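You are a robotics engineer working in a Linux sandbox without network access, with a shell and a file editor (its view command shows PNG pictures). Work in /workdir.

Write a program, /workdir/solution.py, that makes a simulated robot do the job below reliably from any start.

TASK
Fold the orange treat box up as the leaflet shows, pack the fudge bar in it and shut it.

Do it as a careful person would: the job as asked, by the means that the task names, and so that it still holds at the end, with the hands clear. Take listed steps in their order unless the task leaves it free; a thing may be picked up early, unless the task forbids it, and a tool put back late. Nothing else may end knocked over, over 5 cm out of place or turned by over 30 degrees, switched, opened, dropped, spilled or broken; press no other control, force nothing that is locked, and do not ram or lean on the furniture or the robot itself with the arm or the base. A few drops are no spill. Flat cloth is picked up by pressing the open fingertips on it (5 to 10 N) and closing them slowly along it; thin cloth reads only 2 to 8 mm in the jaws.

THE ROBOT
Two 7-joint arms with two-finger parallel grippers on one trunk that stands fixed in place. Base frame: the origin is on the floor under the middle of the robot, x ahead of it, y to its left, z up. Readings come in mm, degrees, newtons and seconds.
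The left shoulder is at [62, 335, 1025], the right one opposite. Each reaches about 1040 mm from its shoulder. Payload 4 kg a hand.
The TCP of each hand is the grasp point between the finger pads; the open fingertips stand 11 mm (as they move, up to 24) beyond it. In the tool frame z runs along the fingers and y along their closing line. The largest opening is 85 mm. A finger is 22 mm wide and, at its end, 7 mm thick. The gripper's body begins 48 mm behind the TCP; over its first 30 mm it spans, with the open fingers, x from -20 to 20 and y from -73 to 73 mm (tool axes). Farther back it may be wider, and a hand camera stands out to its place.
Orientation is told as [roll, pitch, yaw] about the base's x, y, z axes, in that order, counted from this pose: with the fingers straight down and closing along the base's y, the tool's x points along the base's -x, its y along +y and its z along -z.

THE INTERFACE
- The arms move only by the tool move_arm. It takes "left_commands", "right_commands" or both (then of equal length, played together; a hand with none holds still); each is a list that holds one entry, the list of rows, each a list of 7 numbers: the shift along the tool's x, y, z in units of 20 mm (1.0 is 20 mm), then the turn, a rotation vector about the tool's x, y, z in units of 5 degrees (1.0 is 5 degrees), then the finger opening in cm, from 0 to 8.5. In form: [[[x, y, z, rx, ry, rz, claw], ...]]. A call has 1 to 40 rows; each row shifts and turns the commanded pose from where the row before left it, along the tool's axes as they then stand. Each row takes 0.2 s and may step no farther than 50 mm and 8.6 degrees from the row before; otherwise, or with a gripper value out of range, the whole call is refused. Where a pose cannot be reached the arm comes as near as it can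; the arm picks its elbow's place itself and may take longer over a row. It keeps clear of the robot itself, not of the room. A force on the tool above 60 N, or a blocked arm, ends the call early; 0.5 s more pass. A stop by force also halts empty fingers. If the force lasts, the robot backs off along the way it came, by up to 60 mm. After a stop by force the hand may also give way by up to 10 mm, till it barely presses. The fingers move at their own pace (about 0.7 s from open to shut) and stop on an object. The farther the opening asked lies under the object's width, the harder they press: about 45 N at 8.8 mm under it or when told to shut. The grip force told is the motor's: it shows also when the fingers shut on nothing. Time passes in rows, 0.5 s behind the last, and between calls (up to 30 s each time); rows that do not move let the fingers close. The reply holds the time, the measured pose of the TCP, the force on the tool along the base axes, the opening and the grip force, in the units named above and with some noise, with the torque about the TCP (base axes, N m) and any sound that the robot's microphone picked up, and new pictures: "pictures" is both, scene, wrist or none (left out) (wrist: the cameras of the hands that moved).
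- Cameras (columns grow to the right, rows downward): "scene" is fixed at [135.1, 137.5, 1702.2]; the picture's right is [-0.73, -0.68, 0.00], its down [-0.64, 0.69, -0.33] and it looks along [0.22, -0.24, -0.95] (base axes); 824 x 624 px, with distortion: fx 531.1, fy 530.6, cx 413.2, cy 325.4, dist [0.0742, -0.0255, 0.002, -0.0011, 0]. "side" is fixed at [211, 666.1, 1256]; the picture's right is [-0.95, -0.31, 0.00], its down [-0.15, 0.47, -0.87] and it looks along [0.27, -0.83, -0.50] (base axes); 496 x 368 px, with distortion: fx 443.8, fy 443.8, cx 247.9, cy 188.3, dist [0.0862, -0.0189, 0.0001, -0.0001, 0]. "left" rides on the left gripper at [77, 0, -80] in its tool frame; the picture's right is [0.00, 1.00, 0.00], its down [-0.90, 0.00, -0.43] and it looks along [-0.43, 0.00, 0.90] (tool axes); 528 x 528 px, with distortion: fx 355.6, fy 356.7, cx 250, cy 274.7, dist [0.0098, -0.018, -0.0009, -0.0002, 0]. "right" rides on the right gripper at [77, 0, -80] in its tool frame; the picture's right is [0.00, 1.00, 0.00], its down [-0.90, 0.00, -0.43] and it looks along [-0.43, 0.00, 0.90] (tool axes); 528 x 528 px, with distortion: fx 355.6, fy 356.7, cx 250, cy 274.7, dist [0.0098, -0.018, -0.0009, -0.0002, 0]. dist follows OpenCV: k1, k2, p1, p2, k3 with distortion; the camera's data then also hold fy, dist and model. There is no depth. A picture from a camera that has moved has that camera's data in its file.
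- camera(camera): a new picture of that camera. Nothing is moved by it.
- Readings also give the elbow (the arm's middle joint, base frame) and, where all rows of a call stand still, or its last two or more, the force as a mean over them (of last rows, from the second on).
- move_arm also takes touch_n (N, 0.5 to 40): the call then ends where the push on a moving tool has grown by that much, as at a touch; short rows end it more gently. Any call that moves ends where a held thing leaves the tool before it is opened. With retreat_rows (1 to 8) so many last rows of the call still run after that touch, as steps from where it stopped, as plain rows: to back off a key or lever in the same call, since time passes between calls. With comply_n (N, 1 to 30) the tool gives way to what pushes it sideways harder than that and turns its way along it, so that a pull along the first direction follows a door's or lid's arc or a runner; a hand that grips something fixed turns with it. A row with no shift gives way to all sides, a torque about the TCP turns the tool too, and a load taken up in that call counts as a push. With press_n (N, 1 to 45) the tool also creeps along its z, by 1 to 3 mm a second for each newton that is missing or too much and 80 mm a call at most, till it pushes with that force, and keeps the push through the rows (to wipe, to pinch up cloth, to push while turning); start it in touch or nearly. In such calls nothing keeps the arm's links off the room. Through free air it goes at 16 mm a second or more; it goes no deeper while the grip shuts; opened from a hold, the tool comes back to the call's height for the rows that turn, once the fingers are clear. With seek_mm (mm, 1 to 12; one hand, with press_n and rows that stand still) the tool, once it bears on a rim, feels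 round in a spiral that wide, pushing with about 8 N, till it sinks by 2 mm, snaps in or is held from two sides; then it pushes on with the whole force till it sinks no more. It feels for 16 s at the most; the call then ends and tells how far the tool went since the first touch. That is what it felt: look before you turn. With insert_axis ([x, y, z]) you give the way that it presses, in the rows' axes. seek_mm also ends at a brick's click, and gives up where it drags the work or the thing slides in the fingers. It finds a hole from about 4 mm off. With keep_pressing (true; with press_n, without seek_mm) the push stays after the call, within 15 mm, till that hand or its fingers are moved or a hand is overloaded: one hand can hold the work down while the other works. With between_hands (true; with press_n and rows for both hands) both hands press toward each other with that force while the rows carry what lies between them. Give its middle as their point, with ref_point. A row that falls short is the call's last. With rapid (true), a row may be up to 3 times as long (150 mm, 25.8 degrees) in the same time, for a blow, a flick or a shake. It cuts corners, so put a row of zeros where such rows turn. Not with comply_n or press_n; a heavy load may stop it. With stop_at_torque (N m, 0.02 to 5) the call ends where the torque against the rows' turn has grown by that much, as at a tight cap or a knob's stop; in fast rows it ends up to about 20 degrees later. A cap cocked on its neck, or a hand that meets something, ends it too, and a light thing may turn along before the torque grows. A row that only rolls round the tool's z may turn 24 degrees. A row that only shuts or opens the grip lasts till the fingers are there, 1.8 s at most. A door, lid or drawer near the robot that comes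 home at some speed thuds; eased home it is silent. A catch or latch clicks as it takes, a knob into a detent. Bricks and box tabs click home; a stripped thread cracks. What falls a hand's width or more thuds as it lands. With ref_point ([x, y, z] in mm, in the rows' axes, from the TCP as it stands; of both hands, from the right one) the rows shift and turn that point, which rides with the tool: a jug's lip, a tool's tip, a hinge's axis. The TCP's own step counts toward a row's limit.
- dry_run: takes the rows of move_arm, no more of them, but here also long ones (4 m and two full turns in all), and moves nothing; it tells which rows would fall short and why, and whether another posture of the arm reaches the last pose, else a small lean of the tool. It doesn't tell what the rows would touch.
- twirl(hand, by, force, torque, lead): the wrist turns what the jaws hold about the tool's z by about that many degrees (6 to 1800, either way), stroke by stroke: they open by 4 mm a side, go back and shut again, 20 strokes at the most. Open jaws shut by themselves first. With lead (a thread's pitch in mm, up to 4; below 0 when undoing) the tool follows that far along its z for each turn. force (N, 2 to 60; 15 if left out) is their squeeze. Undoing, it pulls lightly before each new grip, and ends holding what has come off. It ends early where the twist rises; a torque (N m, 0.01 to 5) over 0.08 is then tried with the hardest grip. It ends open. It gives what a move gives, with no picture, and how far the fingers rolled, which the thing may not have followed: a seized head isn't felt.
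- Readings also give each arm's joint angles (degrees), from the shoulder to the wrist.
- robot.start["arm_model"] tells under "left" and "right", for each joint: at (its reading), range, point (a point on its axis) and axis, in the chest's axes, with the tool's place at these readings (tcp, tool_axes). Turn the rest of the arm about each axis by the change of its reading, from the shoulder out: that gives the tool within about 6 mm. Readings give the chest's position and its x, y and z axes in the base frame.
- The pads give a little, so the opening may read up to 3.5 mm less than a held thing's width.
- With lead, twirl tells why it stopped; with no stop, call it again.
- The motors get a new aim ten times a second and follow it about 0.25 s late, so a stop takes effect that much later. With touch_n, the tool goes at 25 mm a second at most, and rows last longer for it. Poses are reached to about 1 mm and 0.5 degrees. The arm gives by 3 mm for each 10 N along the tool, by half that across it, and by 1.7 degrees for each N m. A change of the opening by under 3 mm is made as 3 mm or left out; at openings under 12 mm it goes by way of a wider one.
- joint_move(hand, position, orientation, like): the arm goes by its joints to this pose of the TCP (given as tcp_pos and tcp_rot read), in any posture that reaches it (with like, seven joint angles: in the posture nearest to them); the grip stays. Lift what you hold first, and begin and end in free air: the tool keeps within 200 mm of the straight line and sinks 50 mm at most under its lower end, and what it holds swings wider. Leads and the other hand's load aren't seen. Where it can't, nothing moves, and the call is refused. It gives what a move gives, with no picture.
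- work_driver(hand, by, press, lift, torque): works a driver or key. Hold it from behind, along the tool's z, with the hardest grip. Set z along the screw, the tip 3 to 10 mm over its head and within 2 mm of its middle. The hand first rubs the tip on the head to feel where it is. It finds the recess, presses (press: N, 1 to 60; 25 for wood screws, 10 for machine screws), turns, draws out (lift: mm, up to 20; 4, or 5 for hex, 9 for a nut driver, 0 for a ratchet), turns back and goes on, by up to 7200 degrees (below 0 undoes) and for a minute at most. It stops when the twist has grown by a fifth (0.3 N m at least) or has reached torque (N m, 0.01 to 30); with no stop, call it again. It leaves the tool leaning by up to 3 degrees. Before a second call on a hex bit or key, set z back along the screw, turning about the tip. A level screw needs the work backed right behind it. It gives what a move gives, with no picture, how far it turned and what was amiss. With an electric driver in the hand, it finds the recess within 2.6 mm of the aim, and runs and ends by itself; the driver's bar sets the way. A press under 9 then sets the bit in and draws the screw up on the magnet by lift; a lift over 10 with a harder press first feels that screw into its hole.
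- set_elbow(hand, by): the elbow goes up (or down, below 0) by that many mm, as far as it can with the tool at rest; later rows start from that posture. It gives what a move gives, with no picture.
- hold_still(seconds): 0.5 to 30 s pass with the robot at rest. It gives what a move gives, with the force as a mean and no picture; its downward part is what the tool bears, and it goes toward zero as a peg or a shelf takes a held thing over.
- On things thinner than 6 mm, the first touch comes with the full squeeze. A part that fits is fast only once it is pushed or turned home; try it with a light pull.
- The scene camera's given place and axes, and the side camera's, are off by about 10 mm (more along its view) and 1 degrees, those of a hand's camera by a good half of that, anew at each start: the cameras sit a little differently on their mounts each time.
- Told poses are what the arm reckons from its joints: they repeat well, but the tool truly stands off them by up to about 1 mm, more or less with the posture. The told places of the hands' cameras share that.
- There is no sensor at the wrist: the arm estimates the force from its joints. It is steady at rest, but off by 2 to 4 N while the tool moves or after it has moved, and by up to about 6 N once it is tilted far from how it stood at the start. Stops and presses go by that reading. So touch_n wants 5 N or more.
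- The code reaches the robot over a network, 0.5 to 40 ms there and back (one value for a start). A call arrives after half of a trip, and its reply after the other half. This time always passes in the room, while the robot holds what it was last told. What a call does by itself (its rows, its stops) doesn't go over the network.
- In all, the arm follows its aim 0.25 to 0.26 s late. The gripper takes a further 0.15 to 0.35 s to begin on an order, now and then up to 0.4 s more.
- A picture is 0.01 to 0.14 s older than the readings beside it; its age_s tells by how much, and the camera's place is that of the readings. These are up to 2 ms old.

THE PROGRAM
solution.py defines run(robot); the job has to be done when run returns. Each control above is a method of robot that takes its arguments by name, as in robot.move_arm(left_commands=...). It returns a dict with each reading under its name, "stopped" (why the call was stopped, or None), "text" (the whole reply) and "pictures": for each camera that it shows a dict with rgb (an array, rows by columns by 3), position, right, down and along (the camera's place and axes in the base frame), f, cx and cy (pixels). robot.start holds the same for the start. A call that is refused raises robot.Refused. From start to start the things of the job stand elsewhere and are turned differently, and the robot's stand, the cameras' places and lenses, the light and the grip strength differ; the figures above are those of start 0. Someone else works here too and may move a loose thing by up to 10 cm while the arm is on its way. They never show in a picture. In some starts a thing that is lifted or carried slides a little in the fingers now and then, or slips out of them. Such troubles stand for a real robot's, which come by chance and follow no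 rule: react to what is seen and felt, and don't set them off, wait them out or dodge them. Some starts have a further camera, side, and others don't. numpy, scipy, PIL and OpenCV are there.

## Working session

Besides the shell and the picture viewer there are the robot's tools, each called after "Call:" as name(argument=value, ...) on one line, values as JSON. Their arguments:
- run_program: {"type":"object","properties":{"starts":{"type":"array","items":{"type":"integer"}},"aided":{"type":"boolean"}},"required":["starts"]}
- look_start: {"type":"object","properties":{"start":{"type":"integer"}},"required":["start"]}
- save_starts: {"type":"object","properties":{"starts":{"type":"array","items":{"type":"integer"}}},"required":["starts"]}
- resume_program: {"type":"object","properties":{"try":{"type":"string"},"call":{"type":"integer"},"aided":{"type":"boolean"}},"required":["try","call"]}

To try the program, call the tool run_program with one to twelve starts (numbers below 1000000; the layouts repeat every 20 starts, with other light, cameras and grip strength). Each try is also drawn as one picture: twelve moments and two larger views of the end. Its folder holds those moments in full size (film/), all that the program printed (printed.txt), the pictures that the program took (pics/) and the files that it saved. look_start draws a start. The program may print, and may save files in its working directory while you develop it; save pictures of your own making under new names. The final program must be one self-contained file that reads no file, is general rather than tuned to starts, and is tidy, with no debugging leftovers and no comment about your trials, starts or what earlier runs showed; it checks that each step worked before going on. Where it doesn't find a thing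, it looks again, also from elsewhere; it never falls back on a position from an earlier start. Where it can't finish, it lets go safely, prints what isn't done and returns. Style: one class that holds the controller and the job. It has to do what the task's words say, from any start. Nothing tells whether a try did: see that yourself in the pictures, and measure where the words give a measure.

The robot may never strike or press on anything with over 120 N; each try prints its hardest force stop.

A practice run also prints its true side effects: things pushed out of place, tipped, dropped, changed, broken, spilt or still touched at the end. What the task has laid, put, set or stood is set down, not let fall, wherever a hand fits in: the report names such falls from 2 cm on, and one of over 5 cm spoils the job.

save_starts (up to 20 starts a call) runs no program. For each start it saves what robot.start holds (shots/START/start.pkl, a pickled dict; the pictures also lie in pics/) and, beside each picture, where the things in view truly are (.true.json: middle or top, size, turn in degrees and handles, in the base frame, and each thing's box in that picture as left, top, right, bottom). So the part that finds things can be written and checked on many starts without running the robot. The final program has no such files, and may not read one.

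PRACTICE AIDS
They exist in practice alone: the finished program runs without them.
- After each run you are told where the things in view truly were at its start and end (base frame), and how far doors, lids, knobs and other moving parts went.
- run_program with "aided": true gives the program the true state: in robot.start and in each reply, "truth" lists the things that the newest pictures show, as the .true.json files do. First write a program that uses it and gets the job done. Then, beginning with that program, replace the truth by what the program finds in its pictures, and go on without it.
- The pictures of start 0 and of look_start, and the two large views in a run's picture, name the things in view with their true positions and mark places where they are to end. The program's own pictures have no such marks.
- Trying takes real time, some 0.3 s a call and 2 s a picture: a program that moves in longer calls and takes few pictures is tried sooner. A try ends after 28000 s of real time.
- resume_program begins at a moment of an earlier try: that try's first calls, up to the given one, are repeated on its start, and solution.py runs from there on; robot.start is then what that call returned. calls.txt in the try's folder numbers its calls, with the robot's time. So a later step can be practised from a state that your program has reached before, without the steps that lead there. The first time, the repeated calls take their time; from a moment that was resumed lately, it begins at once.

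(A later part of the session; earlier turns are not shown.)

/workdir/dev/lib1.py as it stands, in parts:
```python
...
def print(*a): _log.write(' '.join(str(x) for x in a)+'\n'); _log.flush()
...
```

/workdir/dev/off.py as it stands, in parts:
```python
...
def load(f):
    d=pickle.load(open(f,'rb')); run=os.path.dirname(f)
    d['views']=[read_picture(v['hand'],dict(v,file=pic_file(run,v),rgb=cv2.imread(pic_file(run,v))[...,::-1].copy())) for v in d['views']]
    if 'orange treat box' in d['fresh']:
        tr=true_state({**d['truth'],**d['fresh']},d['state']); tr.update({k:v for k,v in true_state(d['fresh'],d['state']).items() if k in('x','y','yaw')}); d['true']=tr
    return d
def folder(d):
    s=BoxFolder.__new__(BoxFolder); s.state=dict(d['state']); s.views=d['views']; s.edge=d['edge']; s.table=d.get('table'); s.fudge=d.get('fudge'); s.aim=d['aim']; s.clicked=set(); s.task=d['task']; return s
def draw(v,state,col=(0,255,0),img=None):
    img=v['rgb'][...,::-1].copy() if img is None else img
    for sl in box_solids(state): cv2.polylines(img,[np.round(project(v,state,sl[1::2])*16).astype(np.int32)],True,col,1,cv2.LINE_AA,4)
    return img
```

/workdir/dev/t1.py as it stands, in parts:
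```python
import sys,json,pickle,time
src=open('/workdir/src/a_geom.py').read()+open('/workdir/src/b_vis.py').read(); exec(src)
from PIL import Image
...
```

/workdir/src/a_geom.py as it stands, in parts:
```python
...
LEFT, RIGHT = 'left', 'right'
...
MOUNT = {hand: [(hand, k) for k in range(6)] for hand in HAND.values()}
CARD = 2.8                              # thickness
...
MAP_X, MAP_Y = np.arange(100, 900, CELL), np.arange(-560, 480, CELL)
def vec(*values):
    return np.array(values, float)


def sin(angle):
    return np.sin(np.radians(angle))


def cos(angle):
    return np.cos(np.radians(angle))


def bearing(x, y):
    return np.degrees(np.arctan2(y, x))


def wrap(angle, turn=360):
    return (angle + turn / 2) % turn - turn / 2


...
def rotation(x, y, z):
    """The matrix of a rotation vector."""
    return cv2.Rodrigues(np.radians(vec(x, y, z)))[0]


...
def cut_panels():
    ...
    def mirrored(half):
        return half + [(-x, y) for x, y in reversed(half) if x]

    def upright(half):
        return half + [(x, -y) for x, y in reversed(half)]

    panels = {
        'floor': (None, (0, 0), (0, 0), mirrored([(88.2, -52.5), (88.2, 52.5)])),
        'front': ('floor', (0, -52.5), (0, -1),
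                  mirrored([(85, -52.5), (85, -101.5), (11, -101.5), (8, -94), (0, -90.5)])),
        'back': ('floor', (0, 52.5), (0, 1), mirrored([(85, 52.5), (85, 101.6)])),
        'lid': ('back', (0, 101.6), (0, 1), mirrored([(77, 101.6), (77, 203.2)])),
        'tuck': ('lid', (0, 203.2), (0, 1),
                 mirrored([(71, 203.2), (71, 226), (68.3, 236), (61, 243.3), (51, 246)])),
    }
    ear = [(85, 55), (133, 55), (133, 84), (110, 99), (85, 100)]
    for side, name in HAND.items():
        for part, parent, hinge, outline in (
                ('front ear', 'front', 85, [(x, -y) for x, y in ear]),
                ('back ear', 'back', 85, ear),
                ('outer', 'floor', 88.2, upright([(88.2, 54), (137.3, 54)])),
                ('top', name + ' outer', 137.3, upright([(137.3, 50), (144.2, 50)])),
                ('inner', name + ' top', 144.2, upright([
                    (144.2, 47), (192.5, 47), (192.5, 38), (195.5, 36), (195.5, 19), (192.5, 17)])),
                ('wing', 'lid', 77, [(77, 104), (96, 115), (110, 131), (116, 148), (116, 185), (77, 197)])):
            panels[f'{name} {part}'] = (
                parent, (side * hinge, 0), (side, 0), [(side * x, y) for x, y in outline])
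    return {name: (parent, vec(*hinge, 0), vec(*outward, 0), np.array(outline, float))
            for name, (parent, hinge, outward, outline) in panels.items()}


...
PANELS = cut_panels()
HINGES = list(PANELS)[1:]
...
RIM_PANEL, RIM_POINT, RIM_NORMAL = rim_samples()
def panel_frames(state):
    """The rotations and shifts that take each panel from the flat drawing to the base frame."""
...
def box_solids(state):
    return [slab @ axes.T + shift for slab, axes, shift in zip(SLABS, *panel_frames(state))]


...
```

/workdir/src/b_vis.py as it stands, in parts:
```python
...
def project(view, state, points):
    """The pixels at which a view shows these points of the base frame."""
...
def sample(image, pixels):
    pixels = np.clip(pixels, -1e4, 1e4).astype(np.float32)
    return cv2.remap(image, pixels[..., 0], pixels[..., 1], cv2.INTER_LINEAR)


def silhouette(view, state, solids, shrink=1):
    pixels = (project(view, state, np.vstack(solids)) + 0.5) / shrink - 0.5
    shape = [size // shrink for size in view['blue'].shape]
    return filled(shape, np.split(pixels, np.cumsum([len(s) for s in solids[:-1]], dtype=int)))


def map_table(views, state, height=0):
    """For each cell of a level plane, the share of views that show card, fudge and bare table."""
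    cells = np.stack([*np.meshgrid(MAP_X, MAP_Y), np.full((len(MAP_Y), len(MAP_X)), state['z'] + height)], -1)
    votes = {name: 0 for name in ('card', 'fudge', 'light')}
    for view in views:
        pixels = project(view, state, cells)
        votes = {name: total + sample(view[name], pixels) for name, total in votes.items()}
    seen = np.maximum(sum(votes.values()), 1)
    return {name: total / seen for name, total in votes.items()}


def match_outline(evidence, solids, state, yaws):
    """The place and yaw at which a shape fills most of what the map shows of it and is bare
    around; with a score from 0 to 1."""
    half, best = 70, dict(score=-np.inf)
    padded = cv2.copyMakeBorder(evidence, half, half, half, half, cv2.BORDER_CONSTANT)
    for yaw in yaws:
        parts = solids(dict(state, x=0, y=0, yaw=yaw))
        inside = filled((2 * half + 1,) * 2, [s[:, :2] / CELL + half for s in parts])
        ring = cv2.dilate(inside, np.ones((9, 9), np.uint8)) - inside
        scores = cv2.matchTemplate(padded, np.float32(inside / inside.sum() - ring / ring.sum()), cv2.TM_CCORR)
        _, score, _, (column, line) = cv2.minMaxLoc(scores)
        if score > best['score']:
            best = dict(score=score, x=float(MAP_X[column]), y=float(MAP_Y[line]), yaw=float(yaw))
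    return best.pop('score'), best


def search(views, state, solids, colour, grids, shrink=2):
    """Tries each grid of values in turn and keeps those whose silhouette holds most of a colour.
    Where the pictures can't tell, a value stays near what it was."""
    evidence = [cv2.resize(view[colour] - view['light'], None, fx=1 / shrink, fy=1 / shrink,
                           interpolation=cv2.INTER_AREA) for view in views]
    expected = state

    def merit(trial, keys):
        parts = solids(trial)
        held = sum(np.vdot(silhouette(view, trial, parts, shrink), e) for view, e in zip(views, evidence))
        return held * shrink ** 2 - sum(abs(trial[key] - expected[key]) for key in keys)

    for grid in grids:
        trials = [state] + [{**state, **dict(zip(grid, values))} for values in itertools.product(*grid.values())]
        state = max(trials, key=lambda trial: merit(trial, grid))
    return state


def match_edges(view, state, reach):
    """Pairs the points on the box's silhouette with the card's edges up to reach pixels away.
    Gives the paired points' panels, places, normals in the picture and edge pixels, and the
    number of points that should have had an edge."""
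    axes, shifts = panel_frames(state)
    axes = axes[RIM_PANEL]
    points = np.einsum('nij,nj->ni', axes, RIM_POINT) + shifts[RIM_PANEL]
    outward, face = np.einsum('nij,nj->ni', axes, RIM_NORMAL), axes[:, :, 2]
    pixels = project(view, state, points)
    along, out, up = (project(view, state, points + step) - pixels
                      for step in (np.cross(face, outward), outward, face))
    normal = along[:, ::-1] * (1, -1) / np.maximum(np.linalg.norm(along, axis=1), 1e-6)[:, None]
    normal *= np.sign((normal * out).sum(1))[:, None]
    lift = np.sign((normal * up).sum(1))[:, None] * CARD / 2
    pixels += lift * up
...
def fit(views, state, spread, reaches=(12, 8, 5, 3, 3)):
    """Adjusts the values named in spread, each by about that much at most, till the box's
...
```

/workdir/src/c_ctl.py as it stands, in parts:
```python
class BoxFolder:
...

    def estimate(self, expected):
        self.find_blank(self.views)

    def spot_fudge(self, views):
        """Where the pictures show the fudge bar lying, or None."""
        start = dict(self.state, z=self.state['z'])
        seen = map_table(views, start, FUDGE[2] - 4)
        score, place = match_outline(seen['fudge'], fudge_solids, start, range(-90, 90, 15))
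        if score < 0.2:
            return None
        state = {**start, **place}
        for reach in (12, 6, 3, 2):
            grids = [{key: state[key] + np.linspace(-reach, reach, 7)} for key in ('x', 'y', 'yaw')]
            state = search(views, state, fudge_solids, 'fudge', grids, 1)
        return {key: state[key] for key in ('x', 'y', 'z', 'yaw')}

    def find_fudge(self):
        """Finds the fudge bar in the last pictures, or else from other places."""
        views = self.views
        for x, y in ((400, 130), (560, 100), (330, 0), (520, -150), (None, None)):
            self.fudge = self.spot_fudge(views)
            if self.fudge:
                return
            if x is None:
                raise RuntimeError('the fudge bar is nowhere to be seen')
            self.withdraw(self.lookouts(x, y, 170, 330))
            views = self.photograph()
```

View /workdir/pics/m.png

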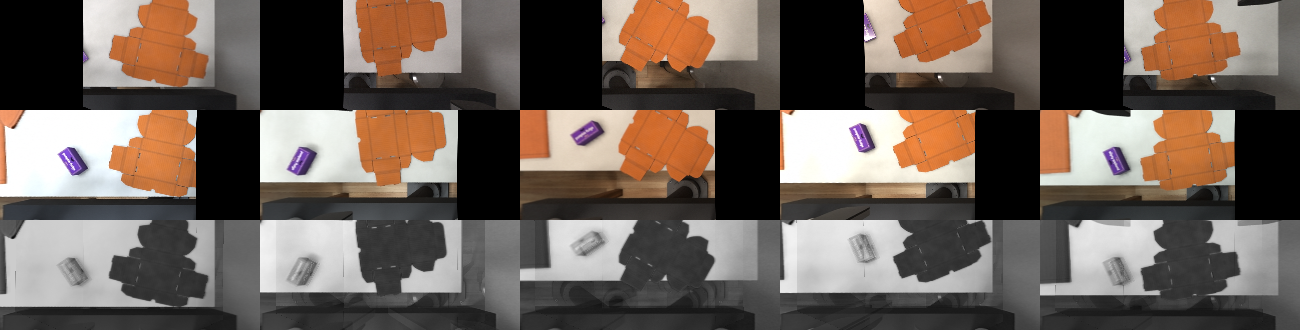

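```bash
cd /workdir && python3 - <<'EOF'
p='/workdir/src/b_vis.py'; s=open(p).read()
a=s.index("def map_table"); b=s.index("def match_outline")
s=s[:a]+'''def map_table(views, state, height=0):
    """For each cell of a level plane, the share of views that show card, fudge and bare table, and
    its brightness in blue."""
    cells = np.stack([*np.meshgrid(MAP_X, MAP_Y), np.full((len(MAP_Y), len(MAP_X)), state['z'] + height)], -1)
    pixels = [project(view, state, cells) for view in views]
    layers = {name: np.array([sample(view[name], at) for view, at in zip(views, pixels)])
              for name in ('card', 'fudge', 'light', 'blue')}
    seen = np.maximum((layers['blue'] > 0).sum(0), 1)
    return {name: layer.sum(0) / seen for name, layer in layers.items()}


'''+s[b:]
s=s.replace('''def search(views, state, solids, colour, grids, shrink=2):
    """Tries each grid of values in turn and keeps those whose silhouette holds most of a colour.
    Where the pictures can't tell, a value stays near what it was."""''','''def search(views, state, solids, colour, grids, shrink=2, inertia=1):
    """Tries each grid of values in turn and keeps those whose silhouette holds most of a colour.
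    A change has to gain inertia pixels for each mm or degree."""''')
s=s.replace("return held * shrink ** 2 - sum(abs(","return held * shrink ** 2 - inertia * sum(abs(")
open(p,'w').write(s)

p='/workdir/src/c_ctl.py'; s=open(p).read()
a=s.index("    def estimate(self"); b=s.index("    def spot_fudge")
s=s[:a]+'''    def estimate(self, expected):
        """Fits the box's place and hinges to the last pictures. Tells the share of its outline that fits."""
        def around(state, reach, count, *keys):
            return {key: state[key] + np.linspace(-reach, reach, count) for key in keys}

        def settle(state, grids):
            state = search(self.views, state, box_solids, 'card', grids, 3, 6)
            return fit(self.views, state, {**dict.fromkeys(HINGES, 3), 'x': 5, 'y': 5, 'yaw': 2})

        def sweeps(hinges):
            pairs = [(PANELS[hinge][0], hinge) for hinge in hinges if PANELS[hinge][0] in hinges]
            return ([dict.fromkeys(pair, range(0, 110, 12)) for pair in pairs if 'ear' not in pair[1]]
                    + [{hinge: range(-20, 125, 5)} for hinge in hinges])

        state = {**self.state, **expected}
        bent = [hinge for hinge in HINGES if hinge in expected or abs(state[hinge]) > 8]
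        nudges = [around(state, 12, 7, 'x', 'y'), around(state, 6, 7, 'yaw')]
        state, share = settle(state, [*sweeps([]), *[{hinge: range(-20, 125, 5)} for hinge in bent], *nudges])
        if share < 0.85:
            state, share = max((state, share), settle(state, sweeps(bent) + nudges + sweeps(HINGES)), key=lambda r: r[1])
        if share < 0.7:
            wide = {**self.state, **expected}
            for reach in (120, 40, 15):
                wide = search(self.views, wide, box_solids, 'card', [
                    around(wide, reach, 9, 'x', 'y'), around(wide, reach / 2.5, 11, 'yaw'), *sweeps(list(expected))], 4)
            state, share = max((state, share), settle(wide, []), key=lambda r: r[1])
        self.state, self.share = state, share
        return share

'''+s[b:]
open(p,'w').write(s)
EOF
cat > dev/t3.py <<'EOF'
"t3.py RUN... : chain estimate() through saved looks"
import sys,time
exec(open('/workdir/dev/off.py').read())
V='-v' in sys.argv
for run in [a for a in sys.argv[1:] if a[0]!='-']:
    st=None; last=None
    for f in sorted(glob.glob(f'/workdir/runs/{run}*/d*_look.pkl')):
        d=load(f); s=folder(d)
        if 'true' not in d: continue
        tr=d['true']
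        if st and abs(tr['back'])>3:
            s.state.update({h:st[h] for h in HINGES})
            if not d['task'].startswith(('sliding','turning')): s.state.update({k:st[k] for k in('x','y','yaw')})
        t=time.time(); s.estimate(d['expected']); st=e=s.state
        err=vec(e['x']-tr['x'],e['y']-tr['y'],wrap(e['yaw']-tr['yaw'])); hs=' '.join(f'{AB[h]}{e[h]-tr[h]:+.0f}' for h in HINGES if abs(e[h]-tr[h])>(3.5 if h in('front','back','lid','tuck') else 8))
        if V or hs or abs(err).max()>1.5 or s.share<0.85: print(f[14:-9],d['task'][:22],f'q{s.share:.2f} {time.time()-t:.1f}s',err,hs)
EOF
python3 dev/t3.py -v 046_start2 042
```

```text
046_start2/d002 finding the box and th q0.89 0.1s [2.2 6.6 0.4] 
046_start2/d006 setting the fudge bar  q0.88 0.1s [2.3 6.5 0.4] 
046_start2/d009 turning the blank q0.86 0.1s [2.2 6.7 0.1] 
046_start2/d011 gauging the cameras q0.86 0.1s [-0.5  0.6  0. ] lI-8
046_start2/d014 creasing the back wall q0.82 0.9s [-1.2  0.5  0. ] lO+10 lI-15
046_start2/d017 creasing the front wal q0.83 0.9s [-0.8  0.7 -0. ] F+4 lO+12 lI-17
046_start2/d020 raising the front wall q0.89 0.1s [-1.1  0.8 -0.1] lO+12 lI-18
046_start2/d023 raising the back wall q0.89 0.2s [-0.9  0.9 -0.1] lO+12 lI-19
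046_start2/d027 setting the fudge bar  q0.87 0.2s [-0.8  0.9 -0.1] lO+12 lI-19 rI-9
046_start2/d030 sliding the box q0.87 0.2s [-0.8  0.1 -0.3] lO+10 lI-19 rO+8 rI-16
046_start2/d033 folding the right ears q0.86 0.2s [-0.3  0.5 -0.5] lO+9 lI-18 rO+10 rI-20
046_start2/d036 folding the left ears  q0.87 0.2s [-0.5  0.3 -0.4] lO+10 lI-19 rO+10 rI-21
046_start2/d039 curling the right wall q0.85 0.2s [-0.3  0.5 -0.3] lO+9 lI-16
046_start2/d042 creasing the right wal q0.85 0.3s [-0.2  0.6 -0.3] lO+9 lI-17
046_start2/d045 curling the left wall q0.83 1.3s [-0.3  0.8 -0.4] 
046_start2/d048 creasing the left wall q0.85 1.4s [-0.   0.5 -0.4] tk-10
046_start2/d051 locking the right wall q0.95 0.3s [-0.3  0.5 -0.1] 
046_start2/d054 locking the left wall q0.89 0.3s [-0.3  0.8 -0.1] 
046_start2/d059 packing the fudge bar q0.92 0.3s [-0.2  0.5 -0.2] B-4 lid+5
046_start2/d062 folding the wings in q0.98 0.3s [0.1 0.2 0. ] 
046_start2/d064 creasing the tuck flap q0.95 0.3s [-0.   0.2  0. ] 
046_start2/d066 shutting the lid q0.97 0.3s [-0.3  0.5  0.1] lid-10
042_start1/d002 finding the box and th q0.90 0.1s [ 2.7  0.7 -0.1] F-10 B-8 lid+7
042_start1/d005 turning the blank q0.86 0.8s [ 2.3  0.5 -0. ] F-11 B-9 lid+8 lT-14 rT-14
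042_start1/d006 turning the blank q0.87 0.1s [ 2.3  0.3 -0. ] F-11 B-8 lid+8 lI-8
042_start1/d007 turning the blank q0.85 0.1s [-0.7 -1.1 -0. ] 
042_start1/d009 creasing the back wall q0.84 0.9s [-0.8 -1.1 -0.1] F-5 lO+8 lI-9
042_start1/d011 creasing the front wal q0.82 0.9s [-0.7 -0.5 -0.2] F+4 lO+11 lI-18 rO+8 rI-11
042_start1/d013 raising the front wall q0.89 0.2s [-1.  -0.5 -0.1] lO+12 lI-19 rO+10 rI-12
042_start1/d015 raising the back wall q0.92 0.2s [-0.9 -0.5  0.1] lO+12 lI-20 rO+9 rI-11
042_start1/d017 sliding the box q0.91 0.2s [-0.7 -0.4 -0.5] lO+12 lI-20 rO+11 rI-15
042_start1/d019 folding the ears in q0.87 0.2s [-0.7 -0.4 -0.5] lO+13 lI-21 rO+10 rI-18
042_start1/d021 folding the ears in q0.86 0.2s [-0.5 -0.5 -0. ] lO+11 lI-19 rO+12 rI-21
042_start1/d023 curling a side wall q0.85 0.2s [ 0.  -0.9  0. ] lO+11 lI-20
042_start1/d025 creasing a side wall q0.85 1.3s [-0.4 -0.9  0.1] lO+11 lI-20
042_start1/d027 curling a side wall q0.83 1.2s [-0.1 -0.5 -0. ] 
042_start1/d029 creasing a side wall q0.85 1.4s [-0.2 -0.6  0.1] 
042_start1/d031 locking a side wall q0.97 0.3s [-0.3 -0.3 -0.5] F+4
042_start1/d033 locking a side wall q0.98 0.3s [-0.9 -0.6 -0.4] lT+20 lI-18
042_start1/d037 packing the fudge bar q0.96 0.3s [-0.7 -0.4 -0.5] lfe-28 lbe-23 lI+26
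042_start1/d040 folding the wings in q0.94 0.3s [-0.9 -0.8 -0.4] lfe-23 lbe-22 lT+8 lw+29 rw+32
042_start1/d042 folding the wings in q0.92 0.3s [-0.7 -0.6  0. ] lfe-25 lbe-21 lI+11 lw+26 rw+25
042_start1/d044 folding the wings in q0.92 0.3s [-0.5 -0.7 -0. ] lfe-27 lbe-24 lI+12 lw+22 rw+22
042_start1/d046 folding the wings in q0.88 0.3s [-0.9 -0.8 -0.6] lfe-27 lbe-24 lI+12 lw+25 rw+20
```

```bash
cd /workdir && cat > dev/t4.py <<'EOF'
exec(open('/workdir/dev/off.py').read())
d=load('/workdir/runs/046_start2/d011_look.pkl'); st=d['state']; st,sh=fit(d['views'],st,dict(x=3,y=3,yaw=1)); print(sh)
X,Y=np.meshgrid(np.arange(-205,205,1/3),np.arange(255,-112,-1/3)); P=np.stack([X,Y,X*0+CARD],-1)@rotation(0,0,st['yaw']).T+(st['x'],st['y'],st['z'])
ims=[sample(v['rgb'],project(v,st,P))[...,::-1] for v in d['views']]
im=np.where((X<0)[...,None],ims[0],ims[1]).copy()
for *_,o in PANELS.values(): cv2.polylines(im,[np.round(np.c_[o[:,0]+205,255-o[:,1]]*3*16).astype(np.int32)],True,(255,0,0),1,cv2.LINE_AA,4)
cv2.imwrite('/workdir/pics/m.png',im)
EOF
python3 dev/t4.py
```

```text
0.8290155440414507
```

View /workdir/pics/m.png

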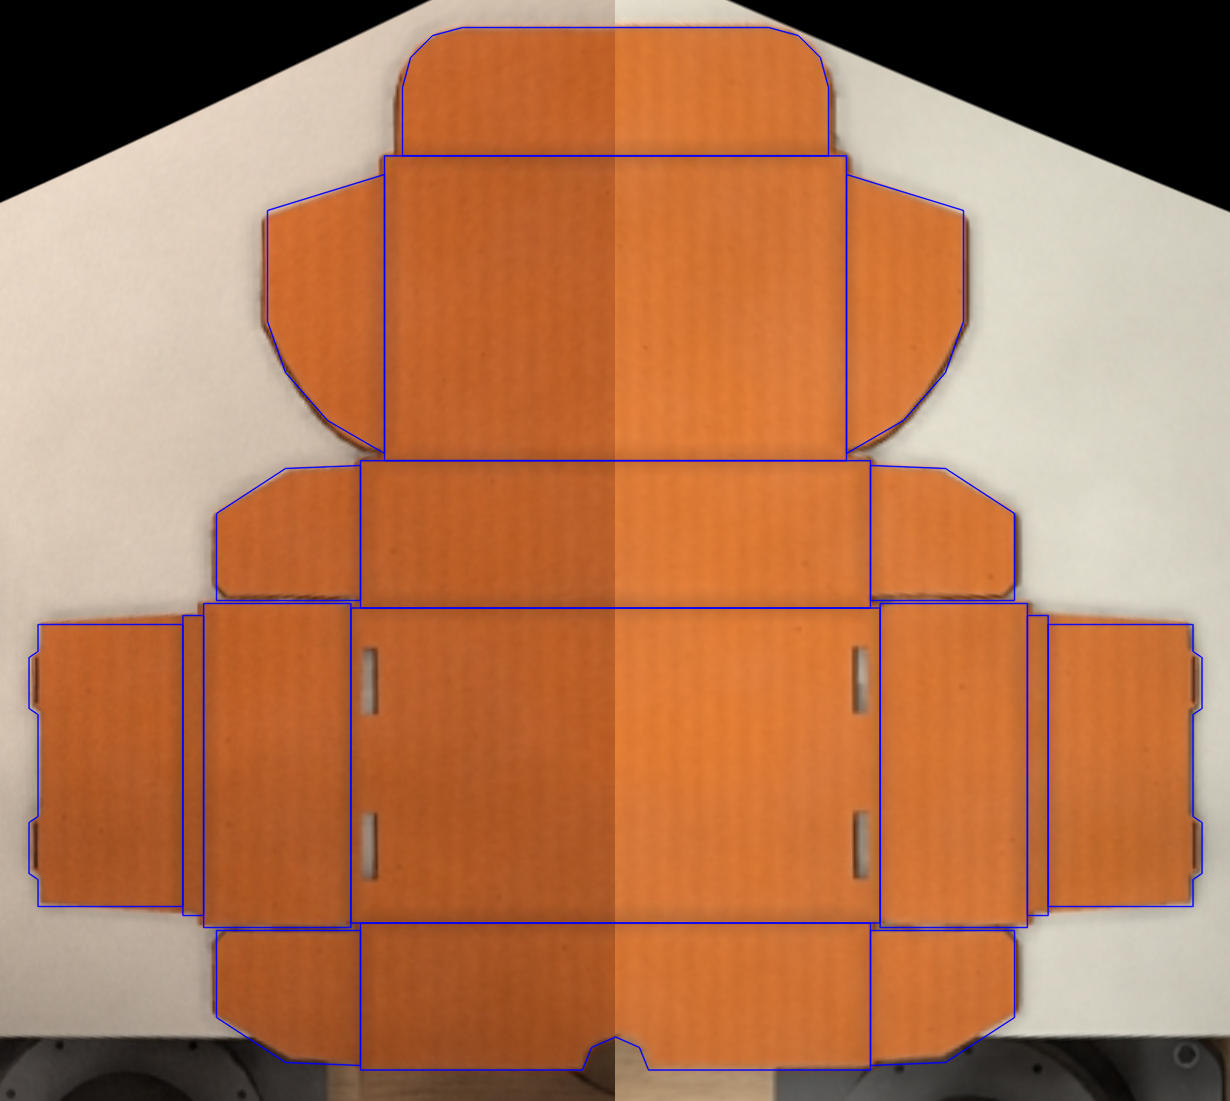

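```bash
cd /workdir && python3 - <<'EOF'
p='/workdir/src/a_geom.py'; s=open(p).read()
s=s.replace("mirrored([(71, 203.2), (71, 226), (68.3, 236), (61, 243.3), (51, 246)])","mirrored([(72.5, 203.2), (72.5, 226), (69.8, 236), (62.5, 243.3), (52.5, 246)])")
s=s.replace("ear = [(85, 55), (133, 55), (133, 84), (110, 99), (85, 100)]","ear = [(85, 55.5), (130, 55.5), (133, 58.5), (133, 84), (110, 98.5), (85, 99.5)]")
s=s.replace("upright([(137.3, 50), (144.2, 50)])","upright([(137.3, 50.5), (144.2, 50)])")
s=s.replace("(144.2, 47), (192.5, 47), (192.5, 38), (195.5, 36), (195.5, 19), (192.5, 17)]","(144.2, 50), (191.6, 46.5), (191.6, 38), (194.3, 35.5), (194.3, 19.5), (191.6, 17)]")
s=s.replace("('wing', 'lid', 77, [(77, 104), (96, 115), (110, 131), (116, 148), (116, 185), (77, 197)])):","('wing', 'lid', 77, [\n                    (77, 103), (88, 108), (99, 116.5), (110, 131.5), (116.3, 148), (116.3, 184), (77, 196.5)])):")
open(p,'w').write(s)
EOF
cat > dev/t5.py <<'EOF'
exec(open('/workdir/dev/off.py').read())
R={}
for f in sys.argv[1:]:
    d=load(f); st=d['true']; st,sh=fit(d['views'],st,{**dict(x=1,y=1,yaw=.3),**{k:1.5 if k[1]<3 else .15 for h in MOUNT for k in MOUNT[h]}}); print(f[5:22],round(sh,2),end='; ')
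    A,S=panel_frames(st)
    for v in d['views']:
        (pan,pt,nrm,edge),n=match_edges(v,st,4); miss=((edge-project(v,st,np.einsum('nij,nj->ni',A[pan],pt)+S[pan]))*nrm).sum(1)
        for a,b,m in zip(pan,pt,miss):
            i=np.argmin(np.abs(RIM_POINT[:,:2]-b[:2]).sum(1)+1e3*(RIM_PANEL!=a)); nn=RIM_NORMAL[i]; name=list(PANELS)[a].replace('left ','').replace('right ','')
            R.setdefault((name,int(round(bearing(abs(nn[0]),nn[1] if name not in('outer','top','inner') else abs(nn[1]))))),[]).append(m)
print()
print('; '.join(f'{k[0]} {k[1]}: {np.median(v):+.1f}({len(v)})' for k,v in sorted(R.items()) if len(v)>7))
EOF
python3 dev/t5.py runs/046_start2/d0{11,14,17,20,23,30,33,36,42,48,54}_look.pkl runs/042_start1/d0{07,09,11,13,15,17,19,21,25,29,31}_look.pkl
```

```text
046_start2/d011_l 0.93; 046_start2/d014_l 0.89; 046_start2/d017_l 0.92; 046_start2/d020_l 0.98; 046_start2/d023_l 0.98; 046_start2/d030_l 0.96; 046_start2/d033_l 0.94; 046_start2/d036_l 0.93; 046_start2/d042_l 0.92; 046_start2/d048_l 0.93; 046_start2/d054_l 0.98; 042_start1/d007_l 0.94; 042_start1/d009_l 0.91; 042_start1/d011_l 0.91; 042_start1/d013_l 0.97; 042_start1/d015_l 0.98; 042_start1/d017_l 0.96; 042_start1/d019_l 0.91; 042_start1/d021_l 0.93; 042_start1/d025_l 0.9; 042_start1/d029_l 0.89; 042_start1/d031_l 0.79; 
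back 0: +0.3(117); back ear 0: +0.3(405); back ear 58: -0.5(374); back ear 88: -0.4(280); floor 0: +0.5(78); front -90: +0.0(1347); front -66: +0.1(12); front -22: -0.2(30); front 0: +0.1(229); front ear -88: -0.2(333); front ear -58: -0.5(322); front ear 0: +0.0(467); inner 0: -0.0(1274); inner 86: +0.0(1706); lid 0: +0.5(108); lid 90: +0.6(40); outer 0: +0.1(397); outer 90: -0.0(485); top 0: -0.2(183); top 86: -0.4(123); tuck 0: -0.1(229); tuck 15: -0.2(83); tuck 45: -0.5(81); tuck 75: -0.1(98); tuck 90: +0.2(821); wing -66: +0.2(30); wing -52: +0.1(184); wing -36: -0.3(329); wing -21: +0.1(345); wing 0: +0.5(688); wing 72: -0.2(598)
```

```bash
cd /workdir && python3 - <<'EOF'
p='/workdir/src/a_geom.py'; s=open(p).read()
s=s.replace("(133, 84), (110, 98.5), (85, 99.5)]","(133, 83.5), (109.5, 98.2), (85, 99.3)]").replace("(116.3, 148), (116.3, 184)","(116.6, 148), (116.6, 184)")
open(p,'w').write(s)
p='/workdir/src/c_ctl.py'; s=open(p).read()
a=s.index("    def estimate(self"); b=s.index("    def spot_fudge")
s=s[:a]+'''    def estimate(self, expected):
        """Fits the box's place and hinges to the last pictures; the search widens till the outline fits."""
        def around(state, reach, count, *keys):
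            return {key: state[key] + np.linspace(-reach, reach, count) for key in keys}

        def sweeps(hinges):
            pairs = [(PANELS[hinge][0], hinge) for hinge in hinges if PANELS[hinge][0] in hinges and 'ear' not in hinge]
            return [*(dict.fromkeys(pair, range(0, 110, 12)) for pair in pairs),
                    *({hinge: range(-20, 125, 5)} for hinge in hinges)]

        def settle(state, grids, inertia):
            state = search(self.views, state, box_solids, 'card', grids, 2, inertia)
            return fit(self.views, state, {'x': 5, 'y': 5, 'yaw': 2, **{
                hinge: 6 if hinge in bent or abs(state[hinge]) > 8 else 0.1 for hinge in HINGES}})

        guess = {**self.state, **expected}
        bent = [hinge for hinge in HINGES if hinge in expected or abs(guess[hinge]) > 8]
        state, _ = settle(guess, [*sweeps(expected), around(guess, 12, 7, 'x', 'y'), around(guess, 6, 7, 'yaw')], 8)
        state, share = settle(state, sweeps(bent), 2)
        if share < 0.8:
            for reach in (120, 40, 15):
                guess = search(self.views, guess, box_solids, 'card', [
                    around(guess, reach, 9, 'x', 'y'), around(guess, reach / 2.5, 11, 'yaw'), *sweeps(expected)], 4, 3)
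            state, share = max((state, share), settle(state, sweeps(HINGES), 4), settle(guess, sweeps(bent), 4),
                               key=lambda result: result[1])
        self.state, self.share = state, share

'''+s[b:]
open(p,'w').write(s)
EOF
cat > dev/t3.py <<'EOF'
"t3.py [-v] [-f] [-m] RUN... : chain estimate() through saved looks; -f: step failed (old pictures); -m: box moved"
import sys,time
exec(open('/workdir/dev/off.py').read())
V='-v' in sys.argv; rng=np.random.default_rng(1); n=0
for run in [a for a in sys.argv[1:] if a[0]!='-']:
  for rd in sorted(glob.glob(f'/workdir/runs/{run}*')):
    st=None; last=None
    for f in sorted(glob.glob(f'{rd}/d*_look.pkl')):
        d=load(f); s=folder(d)
        if 'true' not in d: continue
        tr=d['true']
        if st and abs(tr['back'])>3:
            s.state.update({h:st[h] for h in HINGES})
            if not d['task'].startswith(('sliding','turning')): s.state.update({k:st[k] for k in('x','y','yaw')})
        if '-m' in sys.argv:
            a=rng.uniform(0,360); r=rng.uniform(30,100); s.state['x']+=r*cos(a); s.state['y']+=r*sin(a); s.state['yaw']+=rng.uniform(-25,25)
        t=time.time(); before=dict(s.state); s.estimate(d['expected']); st=e=s.state; n+=1
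        if '-f' in sys.argv:
            prev,last=last,d
            if not prev or not d['expected']: continue
            s.state=before; s.views=prev['views']; tr=prev['true']; t=time.time(); s.estimate(d['expected']); e=s.state
        err=vec(e['x']-tr['x'],e['y']-tr['y'],wrap(e['yaw']-tr['yaw'])); hs=' '.join(f'{AB[h]}{e[h]-tr[h]:+.0f}' for h in HINGES if abs(e[h]-tr[h])>(4 if h in('front','back','lid','tuck') else 10))
        if '-m' in sys.argv: st=dict(st,**{k:tr[k] for k in['x','y','yaw']+HINGES})
        if V or hs or abs(err).max()>1.5 and st['z']==d['state']['z'] and 'finding' not in d['task'] or s.share<0.85: print(f[14:-9],d['task'][:22],f'q{s.share:.2f} {time.time()-t:.1f}s',err,hs)
print(n,'looks')
EOF
python3 dev/t3.py 046_start2 042; echo FAILED; python3 dev/t3.py -f 046_start2; echo MOVED;  python3 dev/t3.py -m 046_start2
```

```text
046_start2/d006 setting the fudge bar  q0.99 0.2s [2.4 6.6 0.4] 
046_start2/d009 turning the blank q0.93 0.2s [2.7 6.7 0.1] 
046_start2/d066 shutting the lid q0.97 1.1s [-0.3  0.5  0.1] lid-10 rw-10
042_start1/d002 finding the box and th q0.83 1.3s [ 2.5  0.5 -0.1] F-10 B-5 tk+13
042_start1/d005 turning the blank q0.79 1.3s [ 2.5  0.4 -0. ] F-13 tk-5 rw-10
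042_start1/d006 turning the blank q0.82 1.3s [2.5 0.2 0. ] F-12 tk-5 rw-10
042_start1/d033 locking a side wall q0.98 0.8s [-0.7 -0.5 -0.5] lT+20 lI-18
042_start1/d037 packing the fudge bar q0.98 0.6s [-0.6 -0.5 -0.5] lI+14
042_start1/d040 folding the wings in q0.87 1.0s [-0.5 -1.  -0.4] tk-37 lfe-18 lI-20 lw+22 rw+44
042_start1/d042 folding the wings in q0.91 1.1s [-0.5 -0.5 -0.1] lid+9 tk-34 lfe-22 lI-20 lw-67 rw-69
042_start1/d044 folding the wings in q0.91 1.1s [-0.3 -0.6 -0.1] lid+9 tk-34 lfe-27 lI-25 lw-69 rw-71
042_start1/d046 folding the wings in q0.82 1.1s [-0.6 -0.6 -0.6] lid+9 tk-35 lfe-27 lI-19 lw-71 rw-76
44 looks
FAILED
046_start2/d042 creasing the right wal q0.93 0.7s [-0.1  0.5 -0.4] rT+29 rI-27
046_start2/d048 creasing the left wall q0.92 0.9s [-0.3  0.7 -0.5] lT+24 lI-21
046_start2/d051 locking the right wall q0.92 0.9s [-0.1  0.5 -0.4] rT-38 rI+37
046_start2/d054 locking the left wall q0.98 0.9s [-0.3  0.6 -0.1] lfe-13
046_start2/d062 folding the wings in q0.95 1.1s [-0.2  0.6 -0.2] lid+4
046_start2/d066 shutting the lid q0.97 1.1s [-0.   0.1  0. ] rw-12
22 looks
MOVED
046_start2/d006 setting the fudge bar  q0.99 0.2s [2.4 6.6 0.4] 
046_start2/d009 turning the blank q0.93 1.3s [2.7 6.7 0.1] 
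046_start2/d036 folding the left ears  q0.91 1.6s [-0.2  0.1 -0.4] lfe-28
046_start2/d042 creasing the right wal q0.91 2.6s [-0.1  0.5 -0.4] lfe-37 rT-50 rI+47
046_start2/d048 creasing the left wall q0.91 3.0s [-0.1  0.6 -0.4] lT-25 lI+26
046_start2/d066 shutting the lid q0.97 3.3s [-0.3  0.4  0.1] lid-10
22 looks
```

```bash
cd /workdir && cat > dev/t6.py <<'EOF'
"t6.py pkl... : overlay of estimate (green) and truth (blue)"
exec(open('/workdir/dev/off.py').read())
rows=[]
for f in sys.argv[1:]:
    d=load(f); s=folder(d); s.estimate(d['expected']); ims=[]
    for v in d['views']:
        im=draw(v,s.state); p=project(v,s.state,np.vstack(box_solids(d['true']))); c=((p.min(0)+p.max(0))/2).clip(160,368).astype(int)
        ims+=[im[c[1]-160:c[1]+160,c[0]-160:c[0]+160],v['rgb'][c[1]-160:c[1]+160,c[0]-160:c[0]+160,::-1]]
    rows.append(np.hstack(ims)); print(f,round(s.share,2),' '.join(f"{AB[h]}={s.state[h]:.0f}/{d['true'][h]:.0f}" for h in HINGES if abs(s.state[h]-d['true'][h])>4))
cv2.imwrite('/workdir/pics/m.png',np.vstack(rows))
EOF
python3 dev/t6.py runs/042_start1/d042_look.pkl runs/046_start2/d066_look.pkl runs/046_start2/d062_look.pkl
```

```text
runs/042_start1/d042_look.pkl 0.94 lfe=83/89 lw=82/62 rfe=84/89
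runs/046_start2/d066_look.pkl 0.97 lid=81/92 lbe=84/89 rfe=83/89 rT=97/89
runs/046_start2/d062_look.pkl 0.98 rfe=83/89 rbe=84/90 rT=84/89 rw=83/88
```

View /workdir/pics/m.png

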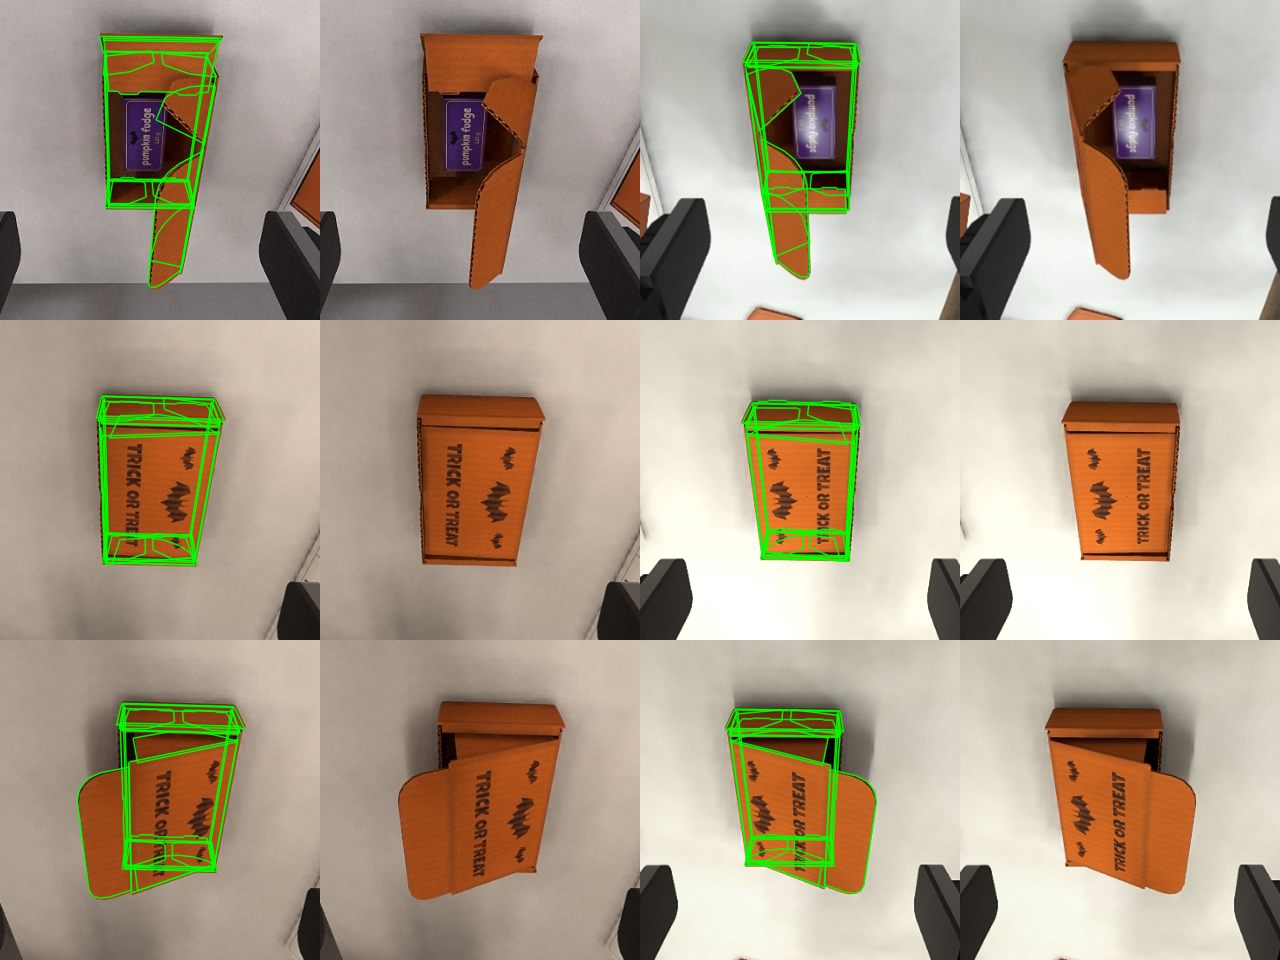

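```bash
cd /workdir && cat > dev/t7.py <<'EOF'
exec(open('/workdir/dev/off.py').read())
def misfit(views,state):
    wrong=0; edge=0
    for v in views:
        m=silhouette(v,state,box_solids(state)); d_in=cv2.distanceTransform(m,cv2.DIST_L2,3); d_out=cv2.distanceTransform(1-m,cv2.DIST_L2,3)
        a=(d_in>6)&(d_in<18); b=(d_out>6)&(d_out<18)
        wrong+=v['light'][a].sum()+v['card'][b].sum(); edge+=(v['light']+v['card'])[a|b].sum()
    return wrong/max(edge,1),edge
for rd in sys.argv[1:]:
  for f in sorted(glob.glob(f'/workdir/runs/{rd}*/d*_hover.pkl')):
    d=load(f); st=d['state']; m,e=misfit(d['views'],st)
    print(f[-14:-10],d['task'][:20],len(d['views']),f'{m:.3f} n{e:.0f}',*[f"{r}:{min(misfit(d['views'],dict(st,x=st['x']+r*cos(a),y=st['y']+r*sin(a)))[0] for a in range(0,360,45)):.2f}" for r in(8,15,30,80)])
EOF
python3 dev/t7.py 046_start2
```

```text
d008 turning the blank 2 0.082 n34401 8:0.15 15:0.23 30:0.32 80:0.41
d013 creasing the back wa 2 0.602 n10818 8:0.54 15:0.48 30:0.49 80:0.36
d016 creasing the front w 2 0.652 n12235 8:0.59 15:0.55 30:0.51 80:0.44
d019 raising the front wa 2 0.411 n5344 8:0.32 15:0.28 30:0.33 80:0.40
d022 raising the back wal 2 0.223 n33147 8:0.26 15:0.35 30:0.42 80:0.44
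d029 sliding the box 1 0.051 n14158 8:0.05 15:0.10 30:0.18 80:0.21
d032 folding the right ea 2 0.021 n42964 8:0.06 15:0.17 30:0.28 80:0.39
d035 folding the left ear 2 0.031 n53178 8:0.06 15:0.21 30:0.28 80:0.43
d038 curling the right wa 2 0.032 n41206 8:0.09 15:0.17 30:0.26 80:0.38
d041 creasing the right w 2 0.029 n54509 8:0.10 15:0.21 30:0.31 80:0.39
d044 curling the left wal 2 0.019 n41250 8:0.10 15:0.19 30:0.26 80:0.41
d047 creasing the left wa 2 0.012 n48891 8:0.12 15:0.23 30:0.30 80:0.42
d050 locking the right wa 2 0.011 n55800 8:0.08 15:0.21 30:0.33 80:0.43
d053 locking the left wal 2 0.040 n36236 8:0.10 15:0.22 30:0.29 80:0.37
d061 folding the wings in 2 0.000 n19521 8:0.06 15:0.18 30:0.22 80:0.22
d063 creasing the tuck fl 2 0.041 n31636 8:0.08 15:0.20 30:0.25 80:0.38
d065 shutting the lid 2 0.034 n31285 8:0.07 15:0.17 30:0.20 80:0.34
```

```bash
cd /workdir && cat > dev/t8.py <<'EOF'
exec(open('/workdir/dev/off.py').read())
ims=[];W={LEFT:[],RIGHT:[]}
for f in sorted(glob.glob('/workdir/runs/046_start2/d*_[hl]o*.pkl'))[:22]:
    d=load(f)
    for v in d['views']: W[v['hand']].append(int((v['rgb'][...,2].max()+4)/v['blue'].max()))
for h in W: print(h,W[h])
rows=[]
for k in('013','019','022'):
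    d=load(f'/workdir/runs/046_start2/d{k}_hover.pkl')
    for v in d['views']: ims.append(np.vstack([cv2.resize(draw(v,d['state']),(216,216)),cv2.resize((np.dstack([v['light'],v['light']+v['card']*.5,v['light']+v['card']])*255).astype(np.uint8),(216,216))]))
cv2.imwrite('/workdir/pics/m.png',np.hstack(ims))
EOF
python3 dev/t8.py
```

```text
left [153, 140, 173, 140, 155, 54, 156, 55, 151, 57, 1, 62, 1, 151, 69, 168, 174, 157, 169, 158, 129, 159]
right [2, 2, 103, 2, 2, 80, 2, 69, 2, 74, 1, 218, 2, 2, 2, 0, 2, 190, 2, 198, 2]/workdir/dev/t8.py:5: RuntimeWarning: overflow encountered in scalar add
  for v in d['views']: W[v['hand']].append(int((v['rgb'][...,2].max()+4)/v['blue'].max()))
```

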